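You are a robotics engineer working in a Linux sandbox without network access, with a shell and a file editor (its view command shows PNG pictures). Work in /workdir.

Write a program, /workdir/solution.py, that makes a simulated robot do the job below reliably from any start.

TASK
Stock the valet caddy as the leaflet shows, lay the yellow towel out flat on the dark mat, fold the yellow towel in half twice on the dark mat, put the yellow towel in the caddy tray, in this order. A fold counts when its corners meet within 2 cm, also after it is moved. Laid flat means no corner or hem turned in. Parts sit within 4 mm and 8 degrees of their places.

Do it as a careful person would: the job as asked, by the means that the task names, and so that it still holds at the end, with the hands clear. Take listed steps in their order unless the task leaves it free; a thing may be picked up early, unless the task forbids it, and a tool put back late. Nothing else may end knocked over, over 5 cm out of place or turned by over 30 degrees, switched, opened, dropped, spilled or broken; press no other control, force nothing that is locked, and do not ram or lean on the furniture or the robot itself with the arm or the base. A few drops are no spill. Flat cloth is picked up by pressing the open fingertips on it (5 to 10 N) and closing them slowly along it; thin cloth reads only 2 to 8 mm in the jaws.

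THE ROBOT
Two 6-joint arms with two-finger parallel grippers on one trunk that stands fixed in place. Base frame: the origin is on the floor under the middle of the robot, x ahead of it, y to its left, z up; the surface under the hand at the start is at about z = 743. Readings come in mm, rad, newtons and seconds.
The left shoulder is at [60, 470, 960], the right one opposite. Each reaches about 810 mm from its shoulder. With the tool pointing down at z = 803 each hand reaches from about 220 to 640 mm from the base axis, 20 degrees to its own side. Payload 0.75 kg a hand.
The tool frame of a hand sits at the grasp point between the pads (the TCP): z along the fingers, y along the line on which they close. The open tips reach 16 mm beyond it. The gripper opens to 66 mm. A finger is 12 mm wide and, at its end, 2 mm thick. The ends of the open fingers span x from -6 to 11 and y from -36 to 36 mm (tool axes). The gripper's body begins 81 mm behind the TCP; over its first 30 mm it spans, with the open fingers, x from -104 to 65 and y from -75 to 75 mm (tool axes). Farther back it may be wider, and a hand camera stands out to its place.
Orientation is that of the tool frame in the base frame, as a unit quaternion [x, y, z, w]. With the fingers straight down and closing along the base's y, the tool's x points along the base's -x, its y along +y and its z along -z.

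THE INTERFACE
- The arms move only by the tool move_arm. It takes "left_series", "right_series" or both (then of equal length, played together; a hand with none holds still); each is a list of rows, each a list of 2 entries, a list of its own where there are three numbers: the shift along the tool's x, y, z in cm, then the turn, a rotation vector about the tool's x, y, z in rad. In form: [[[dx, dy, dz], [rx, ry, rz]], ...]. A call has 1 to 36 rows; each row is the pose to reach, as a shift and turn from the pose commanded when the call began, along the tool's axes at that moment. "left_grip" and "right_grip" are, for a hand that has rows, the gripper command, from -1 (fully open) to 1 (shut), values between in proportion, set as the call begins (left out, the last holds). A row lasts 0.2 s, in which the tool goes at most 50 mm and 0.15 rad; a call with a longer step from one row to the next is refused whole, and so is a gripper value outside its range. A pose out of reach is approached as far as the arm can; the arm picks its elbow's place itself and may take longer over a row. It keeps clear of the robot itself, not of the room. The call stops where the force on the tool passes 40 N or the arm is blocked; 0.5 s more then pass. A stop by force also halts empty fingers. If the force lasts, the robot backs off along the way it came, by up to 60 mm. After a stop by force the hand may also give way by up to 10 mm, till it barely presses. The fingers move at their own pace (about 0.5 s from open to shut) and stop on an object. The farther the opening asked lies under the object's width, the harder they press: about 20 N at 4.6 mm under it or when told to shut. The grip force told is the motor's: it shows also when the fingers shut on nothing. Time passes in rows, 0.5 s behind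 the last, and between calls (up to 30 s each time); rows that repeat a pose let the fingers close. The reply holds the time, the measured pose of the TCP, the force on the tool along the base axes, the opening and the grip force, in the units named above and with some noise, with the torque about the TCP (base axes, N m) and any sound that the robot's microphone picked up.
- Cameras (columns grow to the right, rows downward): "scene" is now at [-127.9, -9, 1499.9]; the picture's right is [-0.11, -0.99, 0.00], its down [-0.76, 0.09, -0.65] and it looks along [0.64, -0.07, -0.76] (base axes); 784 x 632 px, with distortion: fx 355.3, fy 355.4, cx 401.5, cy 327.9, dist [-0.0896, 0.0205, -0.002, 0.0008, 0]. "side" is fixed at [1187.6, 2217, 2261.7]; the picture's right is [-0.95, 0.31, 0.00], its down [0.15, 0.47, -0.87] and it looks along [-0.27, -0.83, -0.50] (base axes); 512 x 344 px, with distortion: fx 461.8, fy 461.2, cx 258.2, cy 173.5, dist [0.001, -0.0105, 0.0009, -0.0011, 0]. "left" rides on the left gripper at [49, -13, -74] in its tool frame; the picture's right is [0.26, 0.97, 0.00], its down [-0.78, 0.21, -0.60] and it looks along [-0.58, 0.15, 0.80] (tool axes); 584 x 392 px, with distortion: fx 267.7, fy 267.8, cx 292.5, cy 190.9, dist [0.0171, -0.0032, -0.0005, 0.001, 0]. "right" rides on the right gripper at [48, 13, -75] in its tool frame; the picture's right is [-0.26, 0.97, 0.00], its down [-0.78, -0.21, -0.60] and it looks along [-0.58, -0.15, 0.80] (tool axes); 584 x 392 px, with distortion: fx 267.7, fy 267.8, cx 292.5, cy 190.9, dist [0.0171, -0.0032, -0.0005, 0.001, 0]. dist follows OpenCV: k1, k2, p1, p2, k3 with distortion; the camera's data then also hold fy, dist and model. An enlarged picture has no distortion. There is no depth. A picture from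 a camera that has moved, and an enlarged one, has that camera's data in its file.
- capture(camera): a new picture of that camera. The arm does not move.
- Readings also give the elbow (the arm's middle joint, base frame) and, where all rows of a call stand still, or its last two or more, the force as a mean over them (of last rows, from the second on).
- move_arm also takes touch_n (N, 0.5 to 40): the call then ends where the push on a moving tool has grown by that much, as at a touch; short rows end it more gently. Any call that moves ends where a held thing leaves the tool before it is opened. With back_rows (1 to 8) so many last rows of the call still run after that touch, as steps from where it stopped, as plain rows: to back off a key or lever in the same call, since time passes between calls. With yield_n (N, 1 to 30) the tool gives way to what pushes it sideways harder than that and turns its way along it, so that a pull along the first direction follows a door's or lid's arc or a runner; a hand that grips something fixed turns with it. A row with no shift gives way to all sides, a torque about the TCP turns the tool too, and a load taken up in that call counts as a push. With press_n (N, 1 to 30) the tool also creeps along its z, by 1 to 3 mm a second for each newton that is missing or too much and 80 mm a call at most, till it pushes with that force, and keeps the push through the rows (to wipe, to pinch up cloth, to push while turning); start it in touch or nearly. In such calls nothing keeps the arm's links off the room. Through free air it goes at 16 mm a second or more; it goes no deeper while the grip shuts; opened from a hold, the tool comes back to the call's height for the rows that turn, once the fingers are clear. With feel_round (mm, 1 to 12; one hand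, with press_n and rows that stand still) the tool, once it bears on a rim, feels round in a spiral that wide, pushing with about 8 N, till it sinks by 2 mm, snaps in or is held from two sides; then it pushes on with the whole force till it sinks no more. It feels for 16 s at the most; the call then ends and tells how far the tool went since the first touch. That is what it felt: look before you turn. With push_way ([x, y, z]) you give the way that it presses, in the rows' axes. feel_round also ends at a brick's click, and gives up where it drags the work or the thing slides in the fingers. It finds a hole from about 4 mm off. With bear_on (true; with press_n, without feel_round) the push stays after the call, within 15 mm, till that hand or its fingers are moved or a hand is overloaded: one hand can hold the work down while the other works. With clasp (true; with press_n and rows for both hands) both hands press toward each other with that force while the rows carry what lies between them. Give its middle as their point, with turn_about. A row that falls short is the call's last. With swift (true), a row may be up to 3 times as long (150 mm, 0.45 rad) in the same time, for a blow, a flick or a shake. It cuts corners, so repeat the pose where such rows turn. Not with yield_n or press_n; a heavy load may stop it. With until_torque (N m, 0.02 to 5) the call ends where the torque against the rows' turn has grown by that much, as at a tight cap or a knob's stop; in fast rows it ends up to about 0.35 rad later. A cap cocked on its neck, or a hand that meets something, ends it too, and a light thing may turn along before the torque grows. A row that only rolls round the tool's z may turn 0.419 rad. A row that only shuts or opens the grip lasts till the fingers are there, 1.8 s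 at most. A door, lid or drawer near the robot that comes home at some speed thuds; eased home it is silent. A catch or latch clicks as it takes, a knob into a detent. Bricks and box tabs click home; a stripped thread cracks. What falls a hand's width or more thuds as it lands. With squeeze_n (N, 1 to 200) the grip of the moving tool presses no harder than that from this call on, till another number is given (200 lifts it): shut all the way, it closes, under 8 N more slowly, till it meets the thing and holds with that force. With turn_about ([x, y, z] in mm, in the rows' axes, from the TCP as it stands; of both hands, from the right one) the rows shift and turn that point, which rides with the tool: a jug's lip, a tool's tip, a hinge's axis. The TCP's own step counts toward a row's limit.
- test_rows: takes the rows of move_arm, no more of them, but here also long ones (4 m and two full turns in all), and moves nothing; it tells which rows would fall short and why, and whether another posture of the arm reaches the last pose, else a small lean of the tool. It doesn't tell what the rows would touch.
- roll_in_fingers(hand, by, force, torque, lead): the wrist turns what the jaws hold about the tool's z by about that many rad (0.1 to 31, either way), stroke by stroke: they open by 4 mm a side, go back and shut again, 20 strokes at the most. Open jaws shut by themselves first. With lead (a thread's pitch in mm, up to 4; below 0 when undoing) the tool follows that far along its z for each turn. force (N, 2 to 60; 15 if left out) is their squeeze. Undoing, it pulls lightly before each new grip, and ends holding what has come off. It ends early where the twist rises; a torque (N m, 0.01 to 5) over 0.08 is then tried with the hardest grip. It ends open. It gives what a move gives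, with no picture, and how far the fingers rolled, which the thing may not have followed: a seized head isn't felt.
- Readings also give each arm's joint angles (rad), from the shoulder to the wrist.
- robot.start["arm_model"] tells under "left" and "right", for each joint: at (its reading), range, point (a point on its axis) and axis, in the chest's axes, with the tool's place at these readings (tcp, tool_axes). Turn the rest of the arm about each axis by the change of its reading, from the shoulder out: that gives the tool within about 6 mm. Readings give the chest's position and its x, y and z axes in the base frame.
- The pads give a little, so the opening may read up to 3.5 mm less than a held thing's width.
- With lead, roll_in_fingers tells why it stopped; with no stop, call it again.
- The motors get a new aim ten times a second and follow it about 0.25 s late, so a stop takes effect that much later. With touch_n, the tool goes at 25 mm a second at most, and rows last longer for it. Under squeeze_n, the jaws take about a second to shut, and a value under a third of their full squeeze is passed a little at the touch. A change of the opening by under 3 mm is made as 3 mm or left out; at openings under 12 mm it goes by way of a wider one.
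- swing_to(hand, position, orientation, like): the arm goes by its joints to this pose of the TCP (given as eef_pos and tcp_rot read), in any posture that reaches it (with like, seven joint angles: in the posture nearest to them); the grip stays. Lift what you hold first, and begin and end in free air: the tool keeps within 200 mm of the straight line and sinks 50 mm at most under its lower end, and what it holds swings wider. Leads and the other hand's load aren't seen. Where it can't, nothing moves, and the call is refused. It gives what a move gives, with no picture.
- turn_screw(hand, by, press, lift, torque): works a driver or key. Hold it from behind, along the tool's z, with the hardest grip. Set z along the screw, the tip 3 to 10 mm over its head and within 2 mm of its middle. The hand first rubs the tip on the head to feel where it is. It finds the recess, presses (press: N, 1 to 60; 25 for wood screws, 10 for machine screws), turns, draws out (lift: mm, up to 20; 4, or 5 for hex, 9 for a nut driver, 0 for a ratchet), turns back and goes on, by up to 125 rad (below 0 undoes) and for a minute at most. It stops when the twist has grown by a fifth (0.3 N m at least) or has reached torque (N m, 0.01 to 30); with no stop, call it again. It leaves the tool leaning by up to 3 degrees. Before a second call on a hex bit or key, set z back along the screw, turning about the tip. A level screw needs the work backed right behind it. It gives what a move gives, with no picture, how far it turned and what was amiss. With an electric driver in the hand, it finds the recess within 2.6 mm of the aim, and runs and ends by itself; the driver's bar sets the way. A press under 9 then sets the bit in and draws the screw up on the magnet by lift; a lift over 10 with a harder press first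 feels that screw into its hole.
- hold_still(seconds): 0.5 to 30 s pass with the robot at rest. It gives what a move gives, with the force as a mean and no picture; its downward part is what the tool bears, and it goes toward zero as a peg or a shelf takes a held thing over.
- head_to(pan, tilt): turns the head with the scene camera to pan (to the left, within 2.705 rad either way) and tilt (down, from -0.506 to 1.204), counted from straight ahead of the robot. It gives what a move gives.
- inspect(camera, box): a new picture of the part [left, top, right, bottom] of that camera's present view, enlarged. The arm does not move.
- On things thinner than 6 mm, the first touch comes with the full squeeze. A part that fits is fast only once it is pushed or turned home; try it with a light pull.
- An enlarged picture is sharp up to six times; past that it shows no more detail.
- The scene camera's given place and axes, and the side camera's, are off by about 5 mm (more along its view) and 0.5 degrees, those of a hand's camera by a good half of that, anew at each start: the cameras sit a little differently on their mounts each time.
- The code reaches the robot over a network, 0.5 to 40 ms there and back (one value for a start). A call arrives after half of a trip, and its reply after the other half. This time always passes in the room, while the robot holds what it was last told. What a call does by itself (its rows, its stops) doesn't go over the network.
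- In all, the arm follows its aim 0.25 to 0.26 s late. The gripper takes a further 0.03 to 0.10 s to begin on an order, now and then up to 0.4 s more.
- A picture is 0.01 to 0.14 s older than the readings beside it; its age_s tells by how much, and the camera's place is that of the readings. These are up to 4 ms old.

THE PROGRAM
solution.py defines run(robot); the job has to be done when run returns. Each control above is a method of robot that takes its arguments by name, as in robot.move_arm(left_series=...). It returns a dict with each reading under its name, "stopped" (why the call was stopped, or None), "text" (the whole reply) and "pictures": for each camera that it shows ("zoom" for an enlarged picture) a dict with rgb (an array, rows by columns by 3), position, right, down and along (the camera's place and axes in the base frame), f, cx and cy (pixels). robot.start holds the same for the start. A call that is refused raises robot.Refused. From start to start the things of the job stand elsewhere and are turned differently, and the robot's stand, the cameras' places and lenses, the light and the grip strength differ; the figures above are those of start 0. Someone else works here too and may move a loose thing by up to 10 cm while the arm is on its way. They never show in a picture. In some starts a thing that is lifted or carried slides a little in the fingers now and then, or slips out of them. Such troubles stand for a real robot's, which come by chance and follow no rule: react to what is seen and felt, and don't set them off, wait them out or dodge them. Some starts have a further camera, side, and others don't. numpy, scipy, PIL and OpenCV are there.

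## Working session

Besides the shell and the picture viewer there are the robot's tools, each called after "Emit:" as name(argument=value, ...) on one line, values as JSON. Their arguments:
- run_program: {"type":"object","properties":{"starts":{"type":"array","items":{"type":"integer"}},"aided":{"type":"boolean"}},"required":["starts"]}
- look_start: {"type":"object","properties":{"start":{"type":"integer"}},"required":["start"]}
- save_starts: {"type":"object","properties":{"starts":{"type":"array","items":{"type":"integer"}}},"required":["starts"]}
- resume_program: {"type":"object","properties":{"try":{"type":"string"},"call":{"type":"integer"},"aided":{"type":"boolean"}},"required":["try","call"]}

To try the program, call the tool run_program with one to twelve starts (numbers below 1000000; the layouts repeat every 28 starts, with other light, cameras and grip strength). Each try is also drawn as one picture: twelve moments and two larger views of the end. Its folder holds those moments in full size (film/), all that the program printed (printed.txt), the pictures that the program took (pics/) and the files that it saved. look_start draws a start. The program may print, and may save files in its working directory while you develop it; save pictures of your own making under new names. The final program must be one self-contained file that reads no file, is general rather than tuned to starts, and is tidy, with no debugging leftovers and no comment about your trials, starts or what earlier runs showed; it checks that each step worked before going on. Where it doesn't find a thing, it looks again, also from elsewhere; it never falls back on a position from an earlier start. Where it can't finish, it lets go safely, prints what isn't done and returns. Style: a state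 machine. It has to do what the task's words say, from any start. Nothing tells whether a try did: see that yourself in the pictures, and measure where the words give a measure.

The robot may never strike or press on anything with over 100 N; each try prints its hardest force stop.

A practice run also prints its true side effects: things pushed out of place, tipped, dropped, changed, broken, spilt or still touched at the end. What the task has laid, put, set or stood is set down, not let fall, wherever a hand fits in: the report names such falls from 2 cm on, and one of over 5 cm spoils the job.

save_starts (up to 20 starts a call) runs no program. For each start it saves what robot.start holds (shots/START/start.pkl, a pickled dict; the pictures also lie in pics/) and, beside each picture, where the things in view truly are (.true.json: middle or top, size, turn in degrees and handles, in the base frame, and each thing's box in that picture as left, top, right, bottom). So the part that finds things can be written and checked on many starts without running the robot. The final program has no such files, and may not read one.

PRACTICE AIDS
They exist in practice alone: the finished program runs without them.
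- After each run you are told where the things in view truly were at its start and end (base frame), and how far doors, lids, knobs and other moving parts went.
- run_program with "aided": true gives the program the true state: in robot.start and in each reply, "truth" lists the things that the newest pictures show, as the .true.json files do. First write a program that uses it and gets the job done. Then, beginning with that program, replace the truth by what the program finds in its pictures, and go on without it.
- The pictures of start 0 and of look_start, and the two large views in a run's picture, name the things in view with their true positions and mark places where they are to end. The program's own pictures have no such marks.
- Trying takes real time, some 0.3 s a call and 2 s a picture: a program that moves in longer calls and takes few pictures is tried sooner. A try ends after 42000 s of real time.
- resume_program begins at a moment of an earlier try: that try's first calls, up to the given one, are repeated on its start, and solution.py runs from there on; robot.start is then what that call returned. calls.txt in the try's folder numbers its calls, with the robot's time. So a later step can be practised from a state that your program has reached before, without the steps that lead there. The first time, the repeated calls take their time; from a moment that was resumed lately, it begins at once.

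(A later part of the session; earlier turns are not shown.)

```bash
cd /workdir && ls && wc -l src/* && cat src/00_head* src/10_geometry* src/20_arm*
```

```text
dev
exp
pics
runs
shots
solution.py
src
start0
view
    31 src/00_head.py
   179 src/10_geometry.py
   325 src/20_arm.py
   140 src/30_calibration.py
   293 src/40_kit.py
   238 src/50_handling.py
   188 src/60_towel.py
   176 src/70_cloth.py
   224 src/80_stock.py
   323 src/90_towel_job.py
  2117 total
"""Stocks the valet caddy, then spreads, folds and stows the yellow towel."""
import copy
import itertools
import math
import re
from collections import Counter
from dataclasses import dataclass, field, replace
from enum import Enum, auto

import cv2
import numpy as np
from scipy import ndimage
from scipy.optimize import least_squares, linear_sum_assignment
from scipy.spatial.transform import Rotation

# Lengths are in mm and angles in rad, in the robot's base frame unless noted.
UP = np.array([0.0, 0.0, 1.0])
MAT_Z = 743.0
BENCH_Z = 740.0
MAT_HALF = np.array([200.0, 210.0])
WORK_AREA = np.array([[-235.0, -480.0], [200.0, 548.0]])    # the bench, from the mat's middle
DECK_X, DECK_Z = 170.0, 835.0       # front edge and top of the robot's own deck
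TIP = 16.0                          # the fingertips reach this far beyond the TCP
FULL_OPENING = 66.0
TRAVEL_Z = 1010.0                   # a held bottle clears the standing ones


class Trouble(Exception):
    """A step did not work out; the state machine decides what to do about it."""


# ---------------------------------------------------------------- geometry

def turned(vector):
    """The rotation matrix of a rotation vector."""
    return cv2.Rodrigues(np.asarray(vector, float))[0]


def turn_of(matrix):
    """The rotation vector of a rotation matrix."""
    return Rotation.from_matrix(matrix).as_rotvec()


def length(vector):
    return np.linalg.norm(vector, axis=-1)


def unit(vector):
    vector = np.asarray(vector, float)
    return vector / (length(vector)[..., None] + 1e-9)


def wrap(angle):
    return (angle + math.pi) % (2 * math.pi) - math.pi


def bearing(vector):
    return math.atan2(vector[1], vector[0])


def heading(angle):
    return np.stack([np.cos(angle), np.sin(angle)], -1)


def across(vector):
    """A plane vector turned a quarter turn to the left."""
    vector = np.asarray(vector, float)
    return np.stack([-vector[..., 1], vector[..., 0]], -1)


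def at(xy, z):
    """Plane points raised to the height z."""
    xy = np.asarray(xy, float)[..., :2]
    return np.concatenate([xy, np.broadcast_to(z, xy.shape[:-1])[..., None]], -1)


@dataclass
class Frame:
    """A position and heading on the bench."""
    origin: np.ndarray
    yaw: float

    def world(self, local):
        local = np.asarray(local, float)
        x = heading(self.yaw)
        return self.origin + local[..., :1] * x + local[..., 1:2] * across(x)

    def local(self, world):
        x = heading(self.yaw)
        offset = np.asarray(world, float)[..., :2] - self.origin
        return np.stack([offset @ x, offset @ across(x)], -1)


@dataclass
class Place:
    """A tool pose: the TCP, the heading the hand camera looks in when the fingers point
    down, and the lean of the fingers from the vertical (direction times angle)."""
    point: np.ndarray
    yaw: float
    lean: np.ndarray = field(default_factory=lambda: np.zeros(2))

    @property
    def axes(self):
        tilt = turned([self.lean[1], -self.lean[0], 0.0])
        return tilt @ turned(self.yaw * UP) @ np.diag([-1.0, 1.0, -1.0])

    @property
    def tip(self):
        return self.point + TIP * self.axes[:, 2]

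    def world(self, local):
        return self.point + np.asarray(local, float) @ self.axes.T

    def local(self, world):
        return (np.asarray(world, float) - self.point) @ self.axes

    def shifted(self, shift):
        return replace(self, point=self.point + shift)

    def at_height(self, z):
        return replace(self, point=at(self.point, z))

    def with_tip(self, tip):
        return self.shifted(tip - self.tip)

    def toward(self, other, share):
        return Place(self.point + share * (other.point - self.point),
                     self.yaw + share * (other.yaw - self.yaw),
                     self.lean + share * (other.lean - self.lean))


class View:
    """A picture with the place and lens of the camera that took it."""

    def __init__(self, picture):
        self.rgb = np.ascontiguousarray(picture["rgb"])
        self.origin = np.array(picture["position"], float)
        u, _, v = np.linalg.svd(np.array([picture["right"], picture["down"], picture["along"]]))
        self.axes = (u @ v).T
        self.lens = np.array([[picture["f"], 0, picture["cx"]],
                              [0, picture.get("fy", picture["f"]), picture["cy"]], [0, 0, 1.0]])
        self.distortion = np.array(picture.get("dist", np.zeros(5)), float)
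        self.size = np.array(self.rgb.shape[1::-1])
        self.free = np.ones(self.rgb.shape[:2], bool)       # not hidden by the fingers

    def project(self, points):
        local = (np.asarray(points, float) - self.origin) @ self.axes
        depth = np.maximum(local[..., 2], 1e-3)
        x, y = local[..., 0] / depth, local[..., 1] / depth
        square = np.minimum(x * x + y * y, 4.0)
        k1, k2, p1, p2, k3 = self.distortion
        gain = 1 + square * (k1 + square * (k2 + square * k3))
        x, y = np.clip(x, -9, 9), np.clip(y, -9, 9)
        u = x * gain + 2 * p1 * x * y + p2 * (square + 2 * x * x)
        v = y * gain + 2 * p2 * x * y + p1 * (square + 2 * y * y)
        return np.stack([u, v], -1) * self.lens.diagonal()[:2] + self.lens[:2, 2]

    def sight(self, pixels):
        """The directions of pixels in the camera's own axes."""
        pixels = np.asarray(pixels, float)
        flat = cv2.undistortPoints(pixels.reshape(-1, 1, 2), self.lens, self.distortion)
        return at(flat.reshape(pixels.shape), 1.0)

    def on_level(self, pixels, z):
        rays = self.sight(pixels) @ self.axes.T
        return self.origin + rays * ((z - self.origin[2]) / np.minimum(rays[..., 2:], -1e-3))

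    def sample(self, image, points, outside=0.0):
        return pick(image, self.project(points), outside)

    def behind(self, bodies):
        """A copy in which convex bodies, each given by points, hide a part of the picture."""
        hidden = np.zeros(self.free.shape, np.uint8)
        for points in bodies:
            pixels = self.project(points).clip(-5000, 5000).round().astype(np.int32)
            cv2.fillConvexPoly(hidden, cv2.convexHull(pixels), 1)
        view = copy.copy(self)
        view.free = self.free & ~grown(hidden, 0.02 * self.lens[0, 0])
        return view

    def sees(self, points):
        return self.sample(self.free.astype(np.float32), points) > 0.99


def pick(image, pixels, outside=0.0):
    """The values of an image at fractional pixels."""
    image = np.asarray(image, np.float32)
    flat = np.asarray(pixels, np.float32).reshape(-1, 2)
    count = len(flat)
    grid = np.resize(flat, (count // 1024 + 1, 1024, 2)) if count else np.zeros((1, 1, 2), np.float32)
    values = cv2.remap(image, grid, None, cv2.INTER_LINEAR, borderValue=(outside,) * 4)
    return values.reshape(-1, *image.shape[2:])[:count].reshape(pixels.shape[:-1] + image.shape[2:])


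def blurred(image, sigma):
    return cv2.GaussianBlur(np.asarray(image, np.float32), (0, 0), sigma)


def disc(radius):
    return cv2.getStructuringElement(cv2.MORPH_ELLIPSE, (2 * int(radius) + 1,) * 2)


def grown(mask, radius):
    return cv2.dilate(mask.astype(np.uint8), disc(radius)) > 0


def shrunk(mask, radius):
    return cv2.erode(mask.astype(np.uint8), disc(radius)) > 0


# ---------------------------------------------------------------- the arms

class Arm:
    """One arm's kinematics, with its calibrated joint offsets and its joints' friction."""

    JOINTS = [0, 1, 3, 4, 5, 6]
    LAG_RISING = np.array([3.0, 10.0, 8.0, 3.0, 2.0, 4.0]) / 1000
    LAG_FALLING = np.array([-3.0, -25.0, -6.0, -3.0, -9.0, -4.0]) / 1000
    LOWEST = np.array([-2.0, -1.2, 0.55, -1.5, 0.2, -2.9])
    HIGHEST = np.array([2.0, 1.15, 2.7, 1.5, 2.1, 2.9])

    def __init__(self, name, start):
        model, chest = start["arm_model"][name], np.array(start["chest position"])
        self.name = name
        self.side = 1.0 if name == "left" else -1.0
        self.home = np.array(model["at"])[self.JOINTS]
        self.home_axes = unit(np.array(model["axis"])[self.JOINTS])
        self.home_points = np.array(model["point"])[self.JOINTS] + chest
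        self.home_tcp = np.array(model["tcp"]) + chest
        self.home_tool = Rotation.from_matrix(np.array(model["tool_axes"]).T).as_matrix()
        self.shoulder = self.home_points[1]
        self.offsets = np.zeros(6)      # true joint angles less the readings
        self.mount = np.zeros(6)        # the camera's shift and turn on its mount
        self.lag = np.zeros(6)          # commanded joint angles less the readings
        self.gains = np.ones(3)         # the camera's white balance
        self.load = None                # the part that the fingers hold
        self.read(start)
        self.eye_point = self.eye(View(start["pictures"][name]))[0]

    def read(self, reply):
        rough = np.array(reply[self.name + "_joint angles"])[self.JOINTS]
        self.told_point = np.array(reply[self.name + "_eef_pos"])
        self.told_axes = Rotation.from_quat(reply[self.name + "_tcp_rot"]).as_matrix()
        self.joints = self.refine(self.told_point, self.told_axes, rough)[0]
        self.width = reply[self.name + "_width"]
        self.force = np.array(reply[self.name + "_contact_force"])

    def forward(self, joints):
        """The TCP, the tool's axes and the Jacobian at these joint angles."""
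        turn, shift = np.eye(3), np.zeros(3)
        axes, points = [], []
        for axis, point, angle in zip(self.home_axes, self.home_points, joints - self.home):
            axes.append(turn @ axis)
            points.append(turn @ point + shift)
            turn = turn @ turned(axis * angle)
            shift = points[-1] - turn @ point
        tcp = turn @ self.home_tcp + shift
        jacobian = np.hstack([np.cross(axes, tcp - np.array(points)), axes]).T
        return tcp, turn @ self.home_tool, jacobian

    def refine(self, point, axes, joints):
        for _ in range(20):
            tcp, tool, jacobian = self.forward(joints)
            error = np.r_[point - tcp, turn_of(axes @ tool.T)]
            if length(error[:3]) < 0.05 and length(error[3:]) < 2e-4:
                return joints, True
            step = np.linalg.lstsq(jacobian, error, rcond=None)[0]
            joints = joints + step * min(1.0, 0.5 / np.abs(step).max())
        return joints, False

    def azimuth(self, point):
        return bearing(point[:2] - self.shoulder[:2])

    def solve(self, place, slack=0.0):
        """The joint readings that truly put the tool at a place; None if it is out of reach."""
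        axes = place.axes
        wrist = place.point - length(self.home_tcp - self.home_points[4]) * axes[:, 2]
        if length(wrist - self.shoulder) > length(np.diff(self.home_points[[1, 2, 4]], axis=0)).sum():
            return None
        azimuth = self.azimuth(wrist)
        seed = np.array([-self.side * azimuth, 0.3, 1.3, 0.0, 1.2, self.side * (place.yaw - azimuth)])
        joints, found = self.refine(place.point, axes, seed)
        joints = joints - self.offsets
        within = np.all(joints > self.LOWEST - slack) and np.all(joints < self.HIGHEST + slack)
        return joints if found and within else None

    def reaches(self, *places):
        return all(self.solve(place) is not None for place in places)

    @property
    def place(self):
        """Where the tool truly is."""
        tcp, axes, _ = self.forward(self.joints + self.offsets)
        lean = unit(axes[:2, 2]) * math.acos(np.clip(-axes[2, 2], -1, 1))
        upright = turned([-lean[1], lean[0], 0.0]) @ axes
        near = self.side * (self.joints[5] + self.joints[3] - self.joints[0])
        return Place(tcp, near + wrap(bearing(-upright[:, 0]) - near), lean)

    def lag_after(self, lag, step):
        """The friction's lag once the joints have been asked to turn by a step."""
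        share = np.clip(np.abs(step) / 0.003, 0, 1)
        falling = self.LAG_FALLING.copy()
        falling[1] *= length(self.told_point[:2] - self.shoulder[:2]) / 330
        return lag + share * (np.where(step > 0, self.LAG_RISING, falling) - lag)

    def camera(self, joints, eye, offsets, mount):
        """The true origin and axes of the hand camera; eye is its told place on the tool."""
        tcp, axes, _ = self.forward(joints + offsets)
        return tcp + axes @ (eye[0] + mount[:3]), axes @ turned(mount[3:]) @ eye[1]

    def eye(self, view):
        return self.told_axes.T @ (view.origin - self.told_point), self.told_axes.T @ view.axes

    def finger_outlines(self):
        """For each finger, points in the tool's axes whose hull encloses it."""
        half = self.width / 2
        shape = np.array([[x, y, z] for z, xs, ys in FINGER_SECTIONS for x in xs for y in ys])
        return [(shape + [0, half, 0]) * [1, side, 1] for side in (1, -1)]

    def leaning(self, point, yaw=None, most=0.7, spare=12.0):
        """The most upright place, leaning away from the shoulder, that reaches a point."""
        way = unit(point[:2] - self.shoulder[:2])
        for angle in np.arange(0.0, most + 0.01, 0.05):
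            place = Place(np.array(point, float), bearing(way) if yaw is None else yaw, way * angle)
            if self.reaches(place.shifted(at(way * spare, spare))):
                return place
        raise Trouble(f"the {self.name} hand does not reach {np.round(point)}")

    def aimed(self, target, distance, yaw, lean):
        """The place from which the camera sees a target just beyond the open fingertips."""
        axes = Place(target, yaw, lean).axes
        return Place(target - axes @ (self.eye_point + distance * SIGHT_LINE), yaw, lean)

    def viewpoints(self, target, distance, lowest):
        """Places from which to look down on a target, the best first and each from another side."""
        azimuth, found = self.azimuth(target), []
        for roll in (0.0, 0.8, -0.8, 1.6, -1.6, 2.4, -2.4):
            for outward in np.arange(0.0, 0.9, 0.1):
                lean = outward * heading(azimuth) - 0.3 * heading(azimuth + roll)
                place = self.aimed(target, distance, azimuth + roll, lean)
                if place.point[2] > lowest and self.reaches(place, self.aimed(target, distance, azimuth + roll, 0.9 * lean)):
                    found.append((outward + 0.05 * abs(place.yaw - self.place.yaw), place))
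                    break
        return [place for _, place in sorted(found, key=lambda pair: pair[0])]

    def within_reach(self, place):
        """A place in free air, leaning further out or in if that is needed to reach it."""
        way = unit(place.point[:2] - self.shoulder[:2])
        for angle in sorted(0.05 * np.arange(-10, 29), key=lambda angle: abs(angle - 0.01)):
            leant = replace(place, lean=place.lean + way * angle)
            if self.reaches(leant, leant.shifted(at(way * 8, 0.0))):
                return leant
        raise Trouble(f"the {self.name} hand does not reach {np.round(place.point)}")


SIGHT_LINE = np.array([-0.32, 0.0, 0.947])      # in the tool's axes
# A finger's cross sections in the tool's axes: z, its extent in x, and in y beyond the pad.
FINGER_SECTIONS = [(17.0, (-5.0, 7.0), (0.0, 3.0)),
                   (-14.0, (-8.0, 15.0), (0.0, 14.0)),
                   (-36.0, (-11.0, 17.0), (0.0, 38.0)),
                   (-70.0, (-16.0, 15.0), (0.0, 36.0))]
BODY = np.array([[-104.0, -75.0, -170.0], [65.0, 75.0, -81.0]])     # the gripper's body, in the tool's axes
BODY_POINTS = np.array(list(itertools.product(*np.linspace(*BODY, 7).T)))


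def hands_apart(first, second):
    """The gap between the bodies of two hands at their places."""
    points = np.vstack([a.local(b.world(BODY_POINTS)) for a, b in ((first, second), (second, first))])
    return float(length(np.maximum(BODY[0] - points, points - BODY[1]).clip(0)).min())


class Rig:
    """The robot's controls in terms of true places."""

    def __init__(self, robot):
        self.robot = robot
        self.left, self.right = self.arms = [Arm(name, robot.start) for name in ("left", "right")]

    def other(self, arm):
        return self.right if arm is self.left else self.left

    def _read(self, reply):
        for arm in self.arms:
            arm.read(reply)
        return reply

    def wait(self, seconds):
        self._read(self.robot.hold_still(seconds=seconds))

    @staticmethod
    def _steps(paths, speed):
        """The paths cut into rows, with the same number of rows for each arm."""
        steps = {arm: [] for arm in paths}
        starts = {arm: arm.place for arm in paths}
        for goals in zip(*paths.values()):
            goals = dict(zip(paths, goals))
            count = max(max(length(goal.point - starts[arm].point),
                            330 * length(turn_of(goal.axes @ starts[arm].axes.T)),
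                            330 * abs(goal.yaw - starts[arm].yaw))
                        for arm, goal in goals.items()) / (0.2 * speed)
            count = max(1, math.ceil(count))
            for arm, goal in goals.items():
                steps[arm] += [starts[arm].toward(goal, (i + 1) / count) for i in range(count)]
            starts = goals
        return steps

    def _keep_apart(self, ways):
        now = {arm: arm.place for arm in self.arms}
        least = min(5.0, hands_apart(*now.values()) - 2)
        for places in zip(*ways.values()):
            if hands_apart(*{**now, **dict(zip(ways, places))}.values()) < least:
                raise Trouble("the hands would meet")

    def move(self, paths, speed=200.0, opening=None, pause=0, **options):
        """Takes each arm through its places (mm a second); returns why it stopped, or None."""
        paths = {arm: path if isinstance(path, list) else [path] for arm, path in paths.items()}
        plans, ways = {}, self._steps(paths, speed)
        self._keep_apart(ways)
        for arm, steps in ways.items():
            plans[arm] = [arm.solve(step, slack=0.1) for step in steps + steps[-1:] * pause]
            if any(joints is None for joints in plans[arm]):
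                raise Trouble(f"a way is out of the {arm.name} hand's reach")
        first, count = 0, len(next(iter(plans.values())))
        while first < count:
            call = dict(options)
            lags = {}
            for arm, plan in plans.items():
                call[arm.name + "_series"], lags[arm] = self._rows(arm, plan[first:first + 36])
            stopped = self._call(call, plans, opening)
            for arm, lag in lags.items():
                arm.lag = lag * (0.0 if stopped else 1.0)
            brushed = re.search(r"row (\d+).*left the tool", stopped or "")
            if stopped and (not brushed or any(arm.load for arm in plans)):
                return stopped
            first += max(1, int(brushed[1]) - 1) if brushed else 36     # cloth that slides off is no hindrance
        return None

    @staticmethod
    def _rows(arm, plan):
        """Rows that lead the joints by their friction's lag, and the lag at their end."""
        origin, axes, _ = arm.forward(arm.joints + arm.lag)
        rows, lag, last = [], arm.lag, arm.joints
        shift, turn = np.zeros(3), np.eye(3)
        for joints in plan:
            lag, last = arm.lag_after(lag, joints - last), joints
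            tcp, tool, _ = arm.forward(joints + lag)
            step, swing = axes.T @ (tcp - origin) - shift, turn_of(turn.T @ axes.T @ tool)
            share = 1 / max(1.0, length(step) / 49, length(swing) / 0.147)
            shift, turn = shift + share * step, turn @ turned(share * swing)
            rows.append([(shift / 10).tolist(), turn_of(turn).tolist()])
        return rows, lag

    def _call(self, call, arms, opening):
        if opening is not None:
            for arm in arms:
                call[arm.name + "_grip"] = float(np.clip(1 - 2 * opening / FULL_OPENING, -1, 1))
        try:
            reply = self._read(self.robot.move_arm(**call))
        except self.robot.Refused as refusal:
            raise Trouble(f"a move was refused: {refusal}") from None
        return reply["stopped"] or ("out of reach" if "out of reach" in reply["text"] else None)

    def allows(self, arm, place):
        """Whether the robot lets a hand go straight to a place, which may be near its own deck."""
        origin, axes, _ = arm.forward(arm.joints + arm.lag)
        tcp, tool, _ = arm.forward(arm.solve(place))
        row = [(axes.T @ (tcp - origin) / 10).tolist(), turn_of(axes.T @ tool).tolist()]
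        return "fall short" not in self.robot.test_rows(**{arm.name + "_series": [row]})["text"]

    def stay(self, arms, rows=1, opening=None, **options):
        """Rows that stand still, to work the fingers or to press."""
        call = {arm.name + "_series": [[[0, 0, 0], [0, 0, 0]]] * rows for arm in arms}
        return self._call({**call, **options}, arms, opening)

    def press(self, shifts, force, rows, opening=None, **options):
        """Presses hands down while each slides by its shift in all but the last two rows."""
        call = {"press_n": force}
        for arm, shift in shifts.items():
            step = at(shift, 0.0) @ arm.told_axes / 10
            call[arm.name + "_series"] = [[(min(1.0, row / (rows - 2)) * step).tolist(), [0, 0, 0]]
                                          for row in range(1, rows + 1)]
        call["push_way"] = unit(sum(-UP @ arm.told_axes for arm in shifts)).tolist()
        return self._call({**call, **options}, list(shifts), opening)

    def go(self, paths, **options):
        """A move that has to reach its end."""
        stopped = self.move(paths, **options)
        if stopped:
            raise Trouble(f"a move ended early: {stopped}")

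    def settle(self, arm, goal, spot=np.zeros(3), within=1.0, tries=3):
        """Corrects sideways until a spot that rides with the tool stands where the goal has it."""
        for _ in range(tries):
            here = arm.place
            miss = (goal.world(spot) - here.world(spot))[:2]
            trace('  settle', miss, here.point[2] - goal.point[2], length(here.lean - goal.lean) * 1000)  # dev
            if length(miss) < within:
                return
            self.go({arm: here.shifted(at(0.8 * miss, -0.7))}, pause=3)

    def travel(self, arm, goal, height=TRAVEL_Z, **options):
        """Goes up, over and down to a place."""
        here = arm.place
        path = [goal]
        if goal.point[2] < height - 5:
            path.insert(0, arm.within_reach(goal.at_height(height)))
        if here.point[2] < height - 15:
            path.insert(0, arm.within_reach(here.at_height(height)))
        self.go({arm: path}, **options)

    def rest(self, arm):
        """Draws a hand back to its own side, out of the other's way."""
        goal = Place(at(arm.shoulder[:2] + [270.0, 0.0], TRAVEL_Z + 40), 0.0)
        if length(arm.place.point - goal.point) > 60:
            self.travel(arm, goal)

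    def _true_view(self, arm, picture):
        view = View(picture)
        view.rgb = cv2.transform(view.rgb, np.diag(arm.gains))
        view.joints, view.eye = arm.joints, arm.eye(view)
        view.origin, view.axes = arm.camera(arm.joints, view.eye, arm.offsets, arm.mount)
        return view.behind([arm.place.world(outline) for outline in arm.finger_outlines()])

    def look(self, arm):
        return self._true_view(arm, self.robot.capture(camera=arm.name)["pictures"][arm.name])

    def enlarge(self, arm, view, points, margin=0.0):
        """An enlarged picture of the part of a present view that holds the points."""
        pixels = view.project(points).reshape(-1, 2)
        low = np.clip(pixels.min(0) - margin, 0, view.size - 12)
        high = np.clip(pixels.max(0) + margin, low + 10, view.size - 1)
        reply = self.robot.inspect(camera=arm.name, box=[int(v) for v in (*low, *high)])
        return self._true_view(arm, reply["pictures"]["zoom"])
```

```bash
cd /workdir && cat src/60_towel* src/70_cloth*
```

```text
# ---------------------------------------------------------------- seeing the towel

SIDE = 314.0
FRINGE = 3.0        # the towel's outline shows this far beyond its hems
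CLOTH_Z = MAT_Z + 1.5


@dataclass
class Corner:
    """A point of the towel's outline, the ways of its two edges, how far these run straight,
    and how little it looks like a single square corner lying flat."""
    point: np.ndarray
    ways: np.ndarray
    runs: np.ndarray
    flaw: float

    @property
    def inward(self):
        return unit(self.ways.sum(0))


def fit_line(points):
    """A point on the line through some points, and its way from the first to the last."""
    middle = points.mean(0)
    way = np.linalg.svd(points - middle, full_matrices=False)[2][0]
    return middle, way * np.sign(way @ (points[-1] - points[0]))


def crossing(first, second):
    (a, u), (b, v) = first, second
    return a + u * ((b - a) @ across(v)) / (u @ across(v) + 1e-9)


class Outline:
    """The towel from above, pieced together from views, on a grid of 1 mm around a point."""

    def __init__(self, views, around, reach=420):
        self.views = views
        self.low = np.round(around[:2]) - reach
        grid = at(plan_grid(self.low, self.low + 2 * reach, 1.0), CLOTH_Z)
        total, weights = np.zeros(grid.shape[:2] + (2,)), np.zeros(grid.shape[:2])
        for view in views:
            rays = grid - view.origin
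            steep = -unit(rays)[..., 2]
            weight = view.sees(grid) * (steep > 0.6) * (400 * steep / length(rays)) ** 6
            layers = np.dstack([likeness(view.rgb, "yellow"), view.rgb[..., 0] / towel_red(view)])
            total += weight[..., None] * view.sample(layers, grid)
            weights += weight
        yellow, self.shade = np.moveaxis(total / (weights[..., None] + 1e-9), -1, 0)
        self.seen = weights > 0
        labels, count = ndimage.label(grown(shrunk(blurred(yellow, 1.0) > 0.5, 2), 4))
        sizes = np.bincount(labels.ravel(), minlength=2)[1:]
        self.mask = ndimage.binary_fill_holes((labels == sizes.argmax() + 1) & (blurred(yellow, 1.0) > 0.5))
        self.area = float(self.mask.sum())
        self.border = np.zeros((0, 2))
        if self.area > 4000:
            contours = cv2.findContours(self.mask.astype(np.uint8), cv2.RETR_EXTERNAL, cv2.CHAIN_APPROX_NONE)[0]
            points = ndimage.gaussian_filter1d(max(contours, key=len)[:, 0, ::-1].astype(float), 1.5, axis=0, mode="wrap")
            run = np.r_[0, np.cumsum(length(np.diff(points, axis=0)))]
            self.border = self.low + np.stack([np.interp(np.arange(run[-1]), run, c) for c in points.T], -1)

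    def value(self, image, points):
        return pick(image, (np.asarray(points)[..., :2] - self.low)[..., ::-1])

    @property
    def middle(self):
        return self.low + np.argwhere(self.mask).mean(0)

    def box(self):
        """The least rectangle around the outline: its frame, turned least, and its size."""
        middle, size, degrees = cv2.minAreaRect(self.border.astype(np.float32))
        quarters = round(degrees / 90)
        return Frame(np.array(middle), math.radians(degrees - 90 * quarters)), np.roll(size, quarters)

    def quad(self):
        """Where the lines of its four edges meet: far left, near left, near right, far right."""
        frame, size = self.box()
        local, lines = frame.local(self.border) / (size / 2), []
        for axis, sign in ((0, 1), (1, 1), (0, -1), (1, -1)):
            edge = (sign * local[:, axis] > 0.6) & (np.abs(local[:, 1 - axis]) < 0.6)
            if edge.sum() < 20:
                raise Trouble("the towel has no four edges")
            lines.append(fit_line(self.border[edge][np.argsort(local[edge, 1 - axis])]))
        return np.array([crossing(lines[i], lines[(i + 1) % 4]) for i in range(4)])

    def sides(self):
        """The lengths of its left, near, right and far edge."""
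        corners = self.quad()
        return length(np.roll(corners, -1, 0) - corners)

    def raggedness(self):
        """How far the outline and the lines of its four edges part at the most."""
        corners = self.quad()
        gaps = length(np.linspace(corners, np.roll(corners, 1, 0), 100).reshape(-1, 1, 2) - self.border)
        return float(max(gaps.min(0).max(), gaps.min(1).max()))

    def measures(self, sides, under, over, ragged):
        """Whether it is four-sided, with its sides so little under and over some lengths."""
        try:
            excess = self.sides() - sides
        except Trouble:
            return False
        trace('measures', self.quad().mean(0), self.box()[0].yaw, excess, 'rag', self.raggedness(), 'area', self.area / SIDE ** 2)  # dev
        return excess.min() > -under and excess.max() < over and self.raggedness() < ragged

    def cut_off(self):
        """The points of the border beyond which nothing was seen."""
        return self.border[self.value(grown(~self.seen, 6), self.border) > 0.5]

    def corners(self):
        """The outline's points, the most like a flat corner first."""
        border = self.border
        before, after = (unit(np.roll(border, k, 0) - border) for k in (22, -22))
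        sharp = (before * after).sum(1) - 2 * (self.value(self.mask, border + 8 * unit(before + after)) < 0.5)
        peaks = np.nonzero((sharp == ndimage.maximum_filter1d(sharp, 41, mode="wrap")) & (sharp > -0.7))[0]
        creases = length(np.dstack(np.gradient(blurred(self.shade, 1.5)))) * shrunk(self.mask, 6)
        found = []
        for peak in peaks:
            arms = [border[(peak + sign * np.arange(5, int(SIDE) + 20)) % len(border)] for sign in (1, -1)]
            lines = [fit_line(arm[:35]) for arm in arms]
            ways = np.array([way for _, way in lines])
            point = crossing(*lines)
            blunt = length(point - border[peak])
            if blunt > 25:
                point = border[peak]
            sector = point + np.linspace(0, 45, 23)[:, None, None] * unit(np.linspace(*ways, 15))
            crease = np.percentile(self.value(creases, sector), 95)
            unseen = self.value(grown(~self.seen, 6), sector).max()
            parts = [abs(ways[0] @ ways[1]) / 0.25, max(blunt - 2.5, 0) / 3, crease / 0.012, 9 * unseen]
            found.append(Corner(point, ways, np.array([straight_run(point, arm) for arm in arms]), float(length(parts))))
            found[-1].parts = parts  # dev
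        return sorted(found, key=lambda corner: corner.flaw)


def straight_run(start, points):
    """How far a row of points keeps to a straight line from its start."""
    for count in range(len(points), 10, -5):
        offsets = points[:count] - start
        if np.abs(offsets @ across(unit(offsets[-1]))).max() < 2 + 0.03 * count:
            return float(length(offsets[-1]))
    return 0.0


def towel_red(view):
    """The red of the towel where it is well lit."""
    reds = view.rgb[..., 0][likeness(view.rgb, "yellow") > 0.5]
    return float(np.percentile(reds, 70)) if len(reds) > 50 else 200.0


def glance(rig, arm, target):
    """The towel's outline near a point, as one hand sees it from two sides."""
    views = []
    places = arm.viewpoints(at(target, CLOTH_Z), 330, HOVER_Z + 20)
    for place in [place for place in places if hands_apart(place, rig.other(arm).place) > 40][:2]:
        rig.travel(arm, place, height=HOVER_Z + 40, opening=FULL_OPENING, pause=2)
        views.append(rig.look(arm))
    keep('scan', views, around=target)  # dev
    outline = Outline(views, target)
    if len(outline.border) == 0:
        raise Trouble("the towel is not where it was laid")
    return outline


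def scan(rig, arms, around, distance=430.0):
    """Looks down on the towel near a point till its whole outline has been seen."""
    views, target, used = [], np.array(around[:2], float), Counter()
    for _ in range(6):
        arm = min(arms, key=lambda arm: length(target - arm.shoulder[:2]))
        places = arm.viewpoints(at(target, CLOTH_Z), distance, HOVER_Z + 40)
        if not places:
            break
        if rig.other(arm) in arms:
            rig.rest(rig.other(arm))
        key = tuple(np.round(target / 80))
        rig.travel(arm, places[used[key] % len(places)], height=HOVER_Z + 40, opening=FULL_OPENING, pause=2)
        used[key] += 1
        views.append(rig.look(arm))
        outline = Outline(views, around)
        gaps = outline.cut_off()
        if len(gaps) == 0:
            keep('scan', views, around=around)  # dev
            return outline
        farthest = gaps[length(gaps - outline.middle).argmax()]
        target = gaps[length(gaps - farthest) < 120].mean(0)
    keep('scan', views, around=around)  # dev
    raise Trouble("the towel is not to be seen whole")


# ---------------------------------------------------------------- handling the towel

PINCH_OPENING = 44.0
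FLAP = 16.0             # the cloth that a pinch leaves beyond its outer fingertip
HEM_GRASP = 27.0        # so much of a hem stands up between the fingers that have scooped it
HEM_INSET = 28.0        # and so far from its corner
PRESS = 6.0             # newtons
STILL = np.zeros(2)
AHEAD, LEFTWARD = np.eye(2)


def pinch_place(arm, middle, way, level, yaw, tilt=0.0):
    """The place, with a yaw near the one given, at which the fingertips close along a way on
    a point; the hand leans along its heading by the tilt, or more. None if out of reach."""
    tip = at(middle, level)
    azimuth = arm.azimuth(tip)
    yaws = azimuth + wrap(bearing(way) + np.array([0.5, -0.5]) * math.pi - azimuth)
    for turned_to in sorted(yaws, key=lambda other: abs(other - yaw)):
        outward = np.sign(math.cos(turned_to - azimuth))
        for lean in tilt + outward * np.arange(0.0, 0.86, 0.05):
            place = Place(tip, turned_to, lean * heading(turned_to)).with_tip(tip)
            if arm.reaches(place, place.shifted(at(6 * heading(azimuth), 25.0))):
                return place
    return None


def beside_corner(point, inward, along_hem):
    """The middle of a pinch near a corner, which has both fingertips on the cloth."""
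    return point + (FLAP + PINCH_OPENING / 2) * inward + HEM_INSET * along_hem


def land(rig, arm):
    """Presses the fingertips down until they sink no more."""
    for _ in range(4):
        before = arm.place.tip[2]
        rig.press({arm: STILL}, PRESS, rows=6)
        trace('  pressed', arm.place.tip, arm.force)  # dev
        if arm.force[2] > 5 and (arm.place.tip[2] > before - 0.7 or arm.place.tip[2] < CLOTH_Z + 1):
            return


def press_down(rig, arm, place, opening):
    """Brings the fingertips down on a place until they press there."""
    if place is None:
        raise Trouble(f"the {arm.name} hand does not reach the towel")
    rig.travel(arm, arm.within_reach(place.shifted(55 * UP)), height=HOVER_Z, opening=opening, pause=1)
    rig.go({arm: place.shifted(32 * UP)}, speed=60, pause=2)
    for height in (20, 10, 3):
        if arm.place.tip[2] > place.tip[2] + height + 3:
            rig.move({arm: arm.place.with_tip(place.tip + height * UP)}, speed=40, pause=2)
        trace('  down', arm.place.tip - place.tip, (arm.place.lean - place.lean) * 1000)  # dev
    land(rig, arm)


def close_on(rig, arm, sweep=STILL):
    """Closes the pressing fingertips along the cloth and eases off."""
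    rig.press({arm: sweep}, PRESS, rows=7, opening=0.0, squeeze_n=16)
    trace('  pinched', arm.place.tip, arm.width)  # dev
    rig.go({arm: arm.place.shifted(10 * UP)}, speed=50)
    jaws(rig, arm)  # dev
    if arm.width < 0.7:
        raise Trouble("the fingers did not catch the towel")


def pinch(rig, arm, place):
    press_down(rig, arm, place, PINCH_OPENING)
    close_on(rig, arm)


def beside_hem(corner, inward, along):
    """The middle of a scoop near a corner: one fingertip is on the cloth, the other beside it."""
    return corner + (FRINGE + HEM_GRASP - PINCH_OPENING / 2) * inward + HEM_INSET * along


def scoop(rig, arm, place, inward):
    """Holds the cloth down with one fingertip while the other sweeps its edge up against it."""
    press_down(rig, arm, place, PINCH_OPENING)
    close_on(rig, arm, PINCH_OPENING / 2 * inward)


def lead(rig, tracks, yaws=None, leans=None, speed=130.0, pause=1):
    """Takes the fingertips that hold the towel through points, turning the hands evenly to
    their last yaws and leans, and leaning them further only where their reach asks it."""
    tracks = {arm: np.vstack([arm.place.tip, points]) for arm, points in tracks.items()}
    legs = np.max([length(np.diff(points, axis=0)) for points in tracks.values()], 0) + 1e-3
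    marks = np.r_[0, np.cumsum(legs)]
    stops = np.concatenate([np.linspace(a, b, math.ceil((b - a) / (0.2 * speed)) + 1)[1:]
                            for a, b in zip(marks, marks[1:])])
    paths = {}
    for arm, points in tracks.items():
        start = arm.place
        end = replace(start, yaw=(yaws or {}).get(arm, start.yaw), lean=(leans or {}).get(arm, STILL))
        paths[arm] = []
        for stop in stops:
            tip = np.array([np.interp(stop, marks, column) for column in points.T])
            paths[arm].append(arm.within_reach(start.toward(end, stop / marks[-1]).with_tip(tip)).with_tip(tip))
    rig.go(paths, speed=1.5 * speed, pause=pause)
    if any(arm.width < 0.5 for arm in tracks):
        raise Trouble("the towel slipped out of the fingers")


def unpinch(rig, outwards):
    """Lands the pinches, which hang low over the bench, backward so that their flaps trail
    outward; then opens the pressing fingers, which draws the pinched loops flat again."""
    paths = {}
    for arm, way in outwards.items():
        here = arm.place
        spot = here.tip[:2] - FLAP * way
        place = pinch_place(arm, spot, across(heading(here.yaw)), CLOTH_Z + 6, here.yaw)
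        paths[arm] = place if place and abs(place.yaw - here.yaw) < 1 else here.with_tip(at(spot, CLOTH_Z + 6))
    rig.go(paths, speed=50, pause=1)
    for arm in outwards:
        land(rig, arm)
        jaws(rig, arm)  # dev
    rig.press({arm: PINCH_OPENING * way for arm, way in outwards.items()}, PRESS, rows=9, opening=PINCH_OPENING + 10)
    for arm in outwards: jaws(rig, arm)  # dev
    rig.go({arm: arm.within_reach(arm.place.shifted(50 * UP)) for arm in outwards}, speed=70)


def brush_off(rig, outwards):
    """Lets go of hems just above the bench and strokes each flat along its way."""
    def low(arm, shift):
        tip = at(arm.place.tip[:2] + shift, CLOTH_Z + 4)
        return arm.within_reach(arm.place.with_tip(tip)).with_tip(tip)

    rig.move({arm: low(arm, STILL) for arm in outwards}, speed=30, pause=2)
    trace('  brush from', *[arm.place.tip for arm in outwards])  # dev
    rig.stay(list(outwards), 3, opening=14.0)
    rig.move({arm: low(arm, 55 * unit(way)) for arm, way in outwards.items()}, speed=45, pause=1)
    trace('  brush to', *[arm.place.tip for arm in outwards])  # dev
    rig.go({arm: arm.within_reach(arm.place.shifted(50 * UP)) for arm in outwards}, speed=70)


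def let_lie(rig, outwards):
    """Opens the hands and draws each up and outward off the towel."""
    rig.stay(list(outwards), 3, opening=30.0)
    rig.go({arm: arm.within_reach(arm.place.shifted(at(20 * way, 45.0))) for arm, way in outwards.items()}, speed=60)


def span(rig):
    return float(length(rig.left.place.tip - rig.right.place.tip))


def between_hands(rig):
    return (rig.left.place.tip[:2] + rig.right.place.tip[:2]) / 2


def abreast(rig, middles, width, way=LEFTWARD):
    """Tracks for both hands, a width apart about the middles, the left one along the way."""
    return {arm: np.asarray(middles) + arm.side * width / 2 * at(way, 0.0) for arm in rig.arms}


def stretch(rig, most):
    """Draws the right hand away from the left till the towel between them is just taut."""
    left, right = rig.arms
    way, pulls = unit(right.place.tip - left.place.tip), []
    while span(rig) < most:
        rig.go({right: right.within_reach(right.place.shifted(8 * way))}, speed=40, pause=1)
        pulls.append((left.force - right.force) @ way / 2)
        trace('  stretch', span(rig), pulls[-1])  # dev
        if pulls[-1] > min(pulls) + 3.0:
            break
    return span(rig) - 6


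def laying(end, way, drop, slide, last_height):
    """The track along a way on which cloth that hangs by the drop below the fingertips is drawn
    out flat, while its low edge trails by the slide."""
    curve = [(0.0, 0.0, 1.0), (0.0, 0.35, 1.0), (0.2, 0.7, 0.85), (0.5, 0.85, 0.68), (0.8, 0.9, 0.41),
             (0.94, 0.95, 0.21), (1.0, 1.0, 0.0)]
    track = np.array([at(end - ((1 - a) * drop + (1 - b) * slide) * way, MAT_Z + max(c * drop, last_height))
                      for a, b, c in curve])
    track[0, 2] += 35
    return track
```

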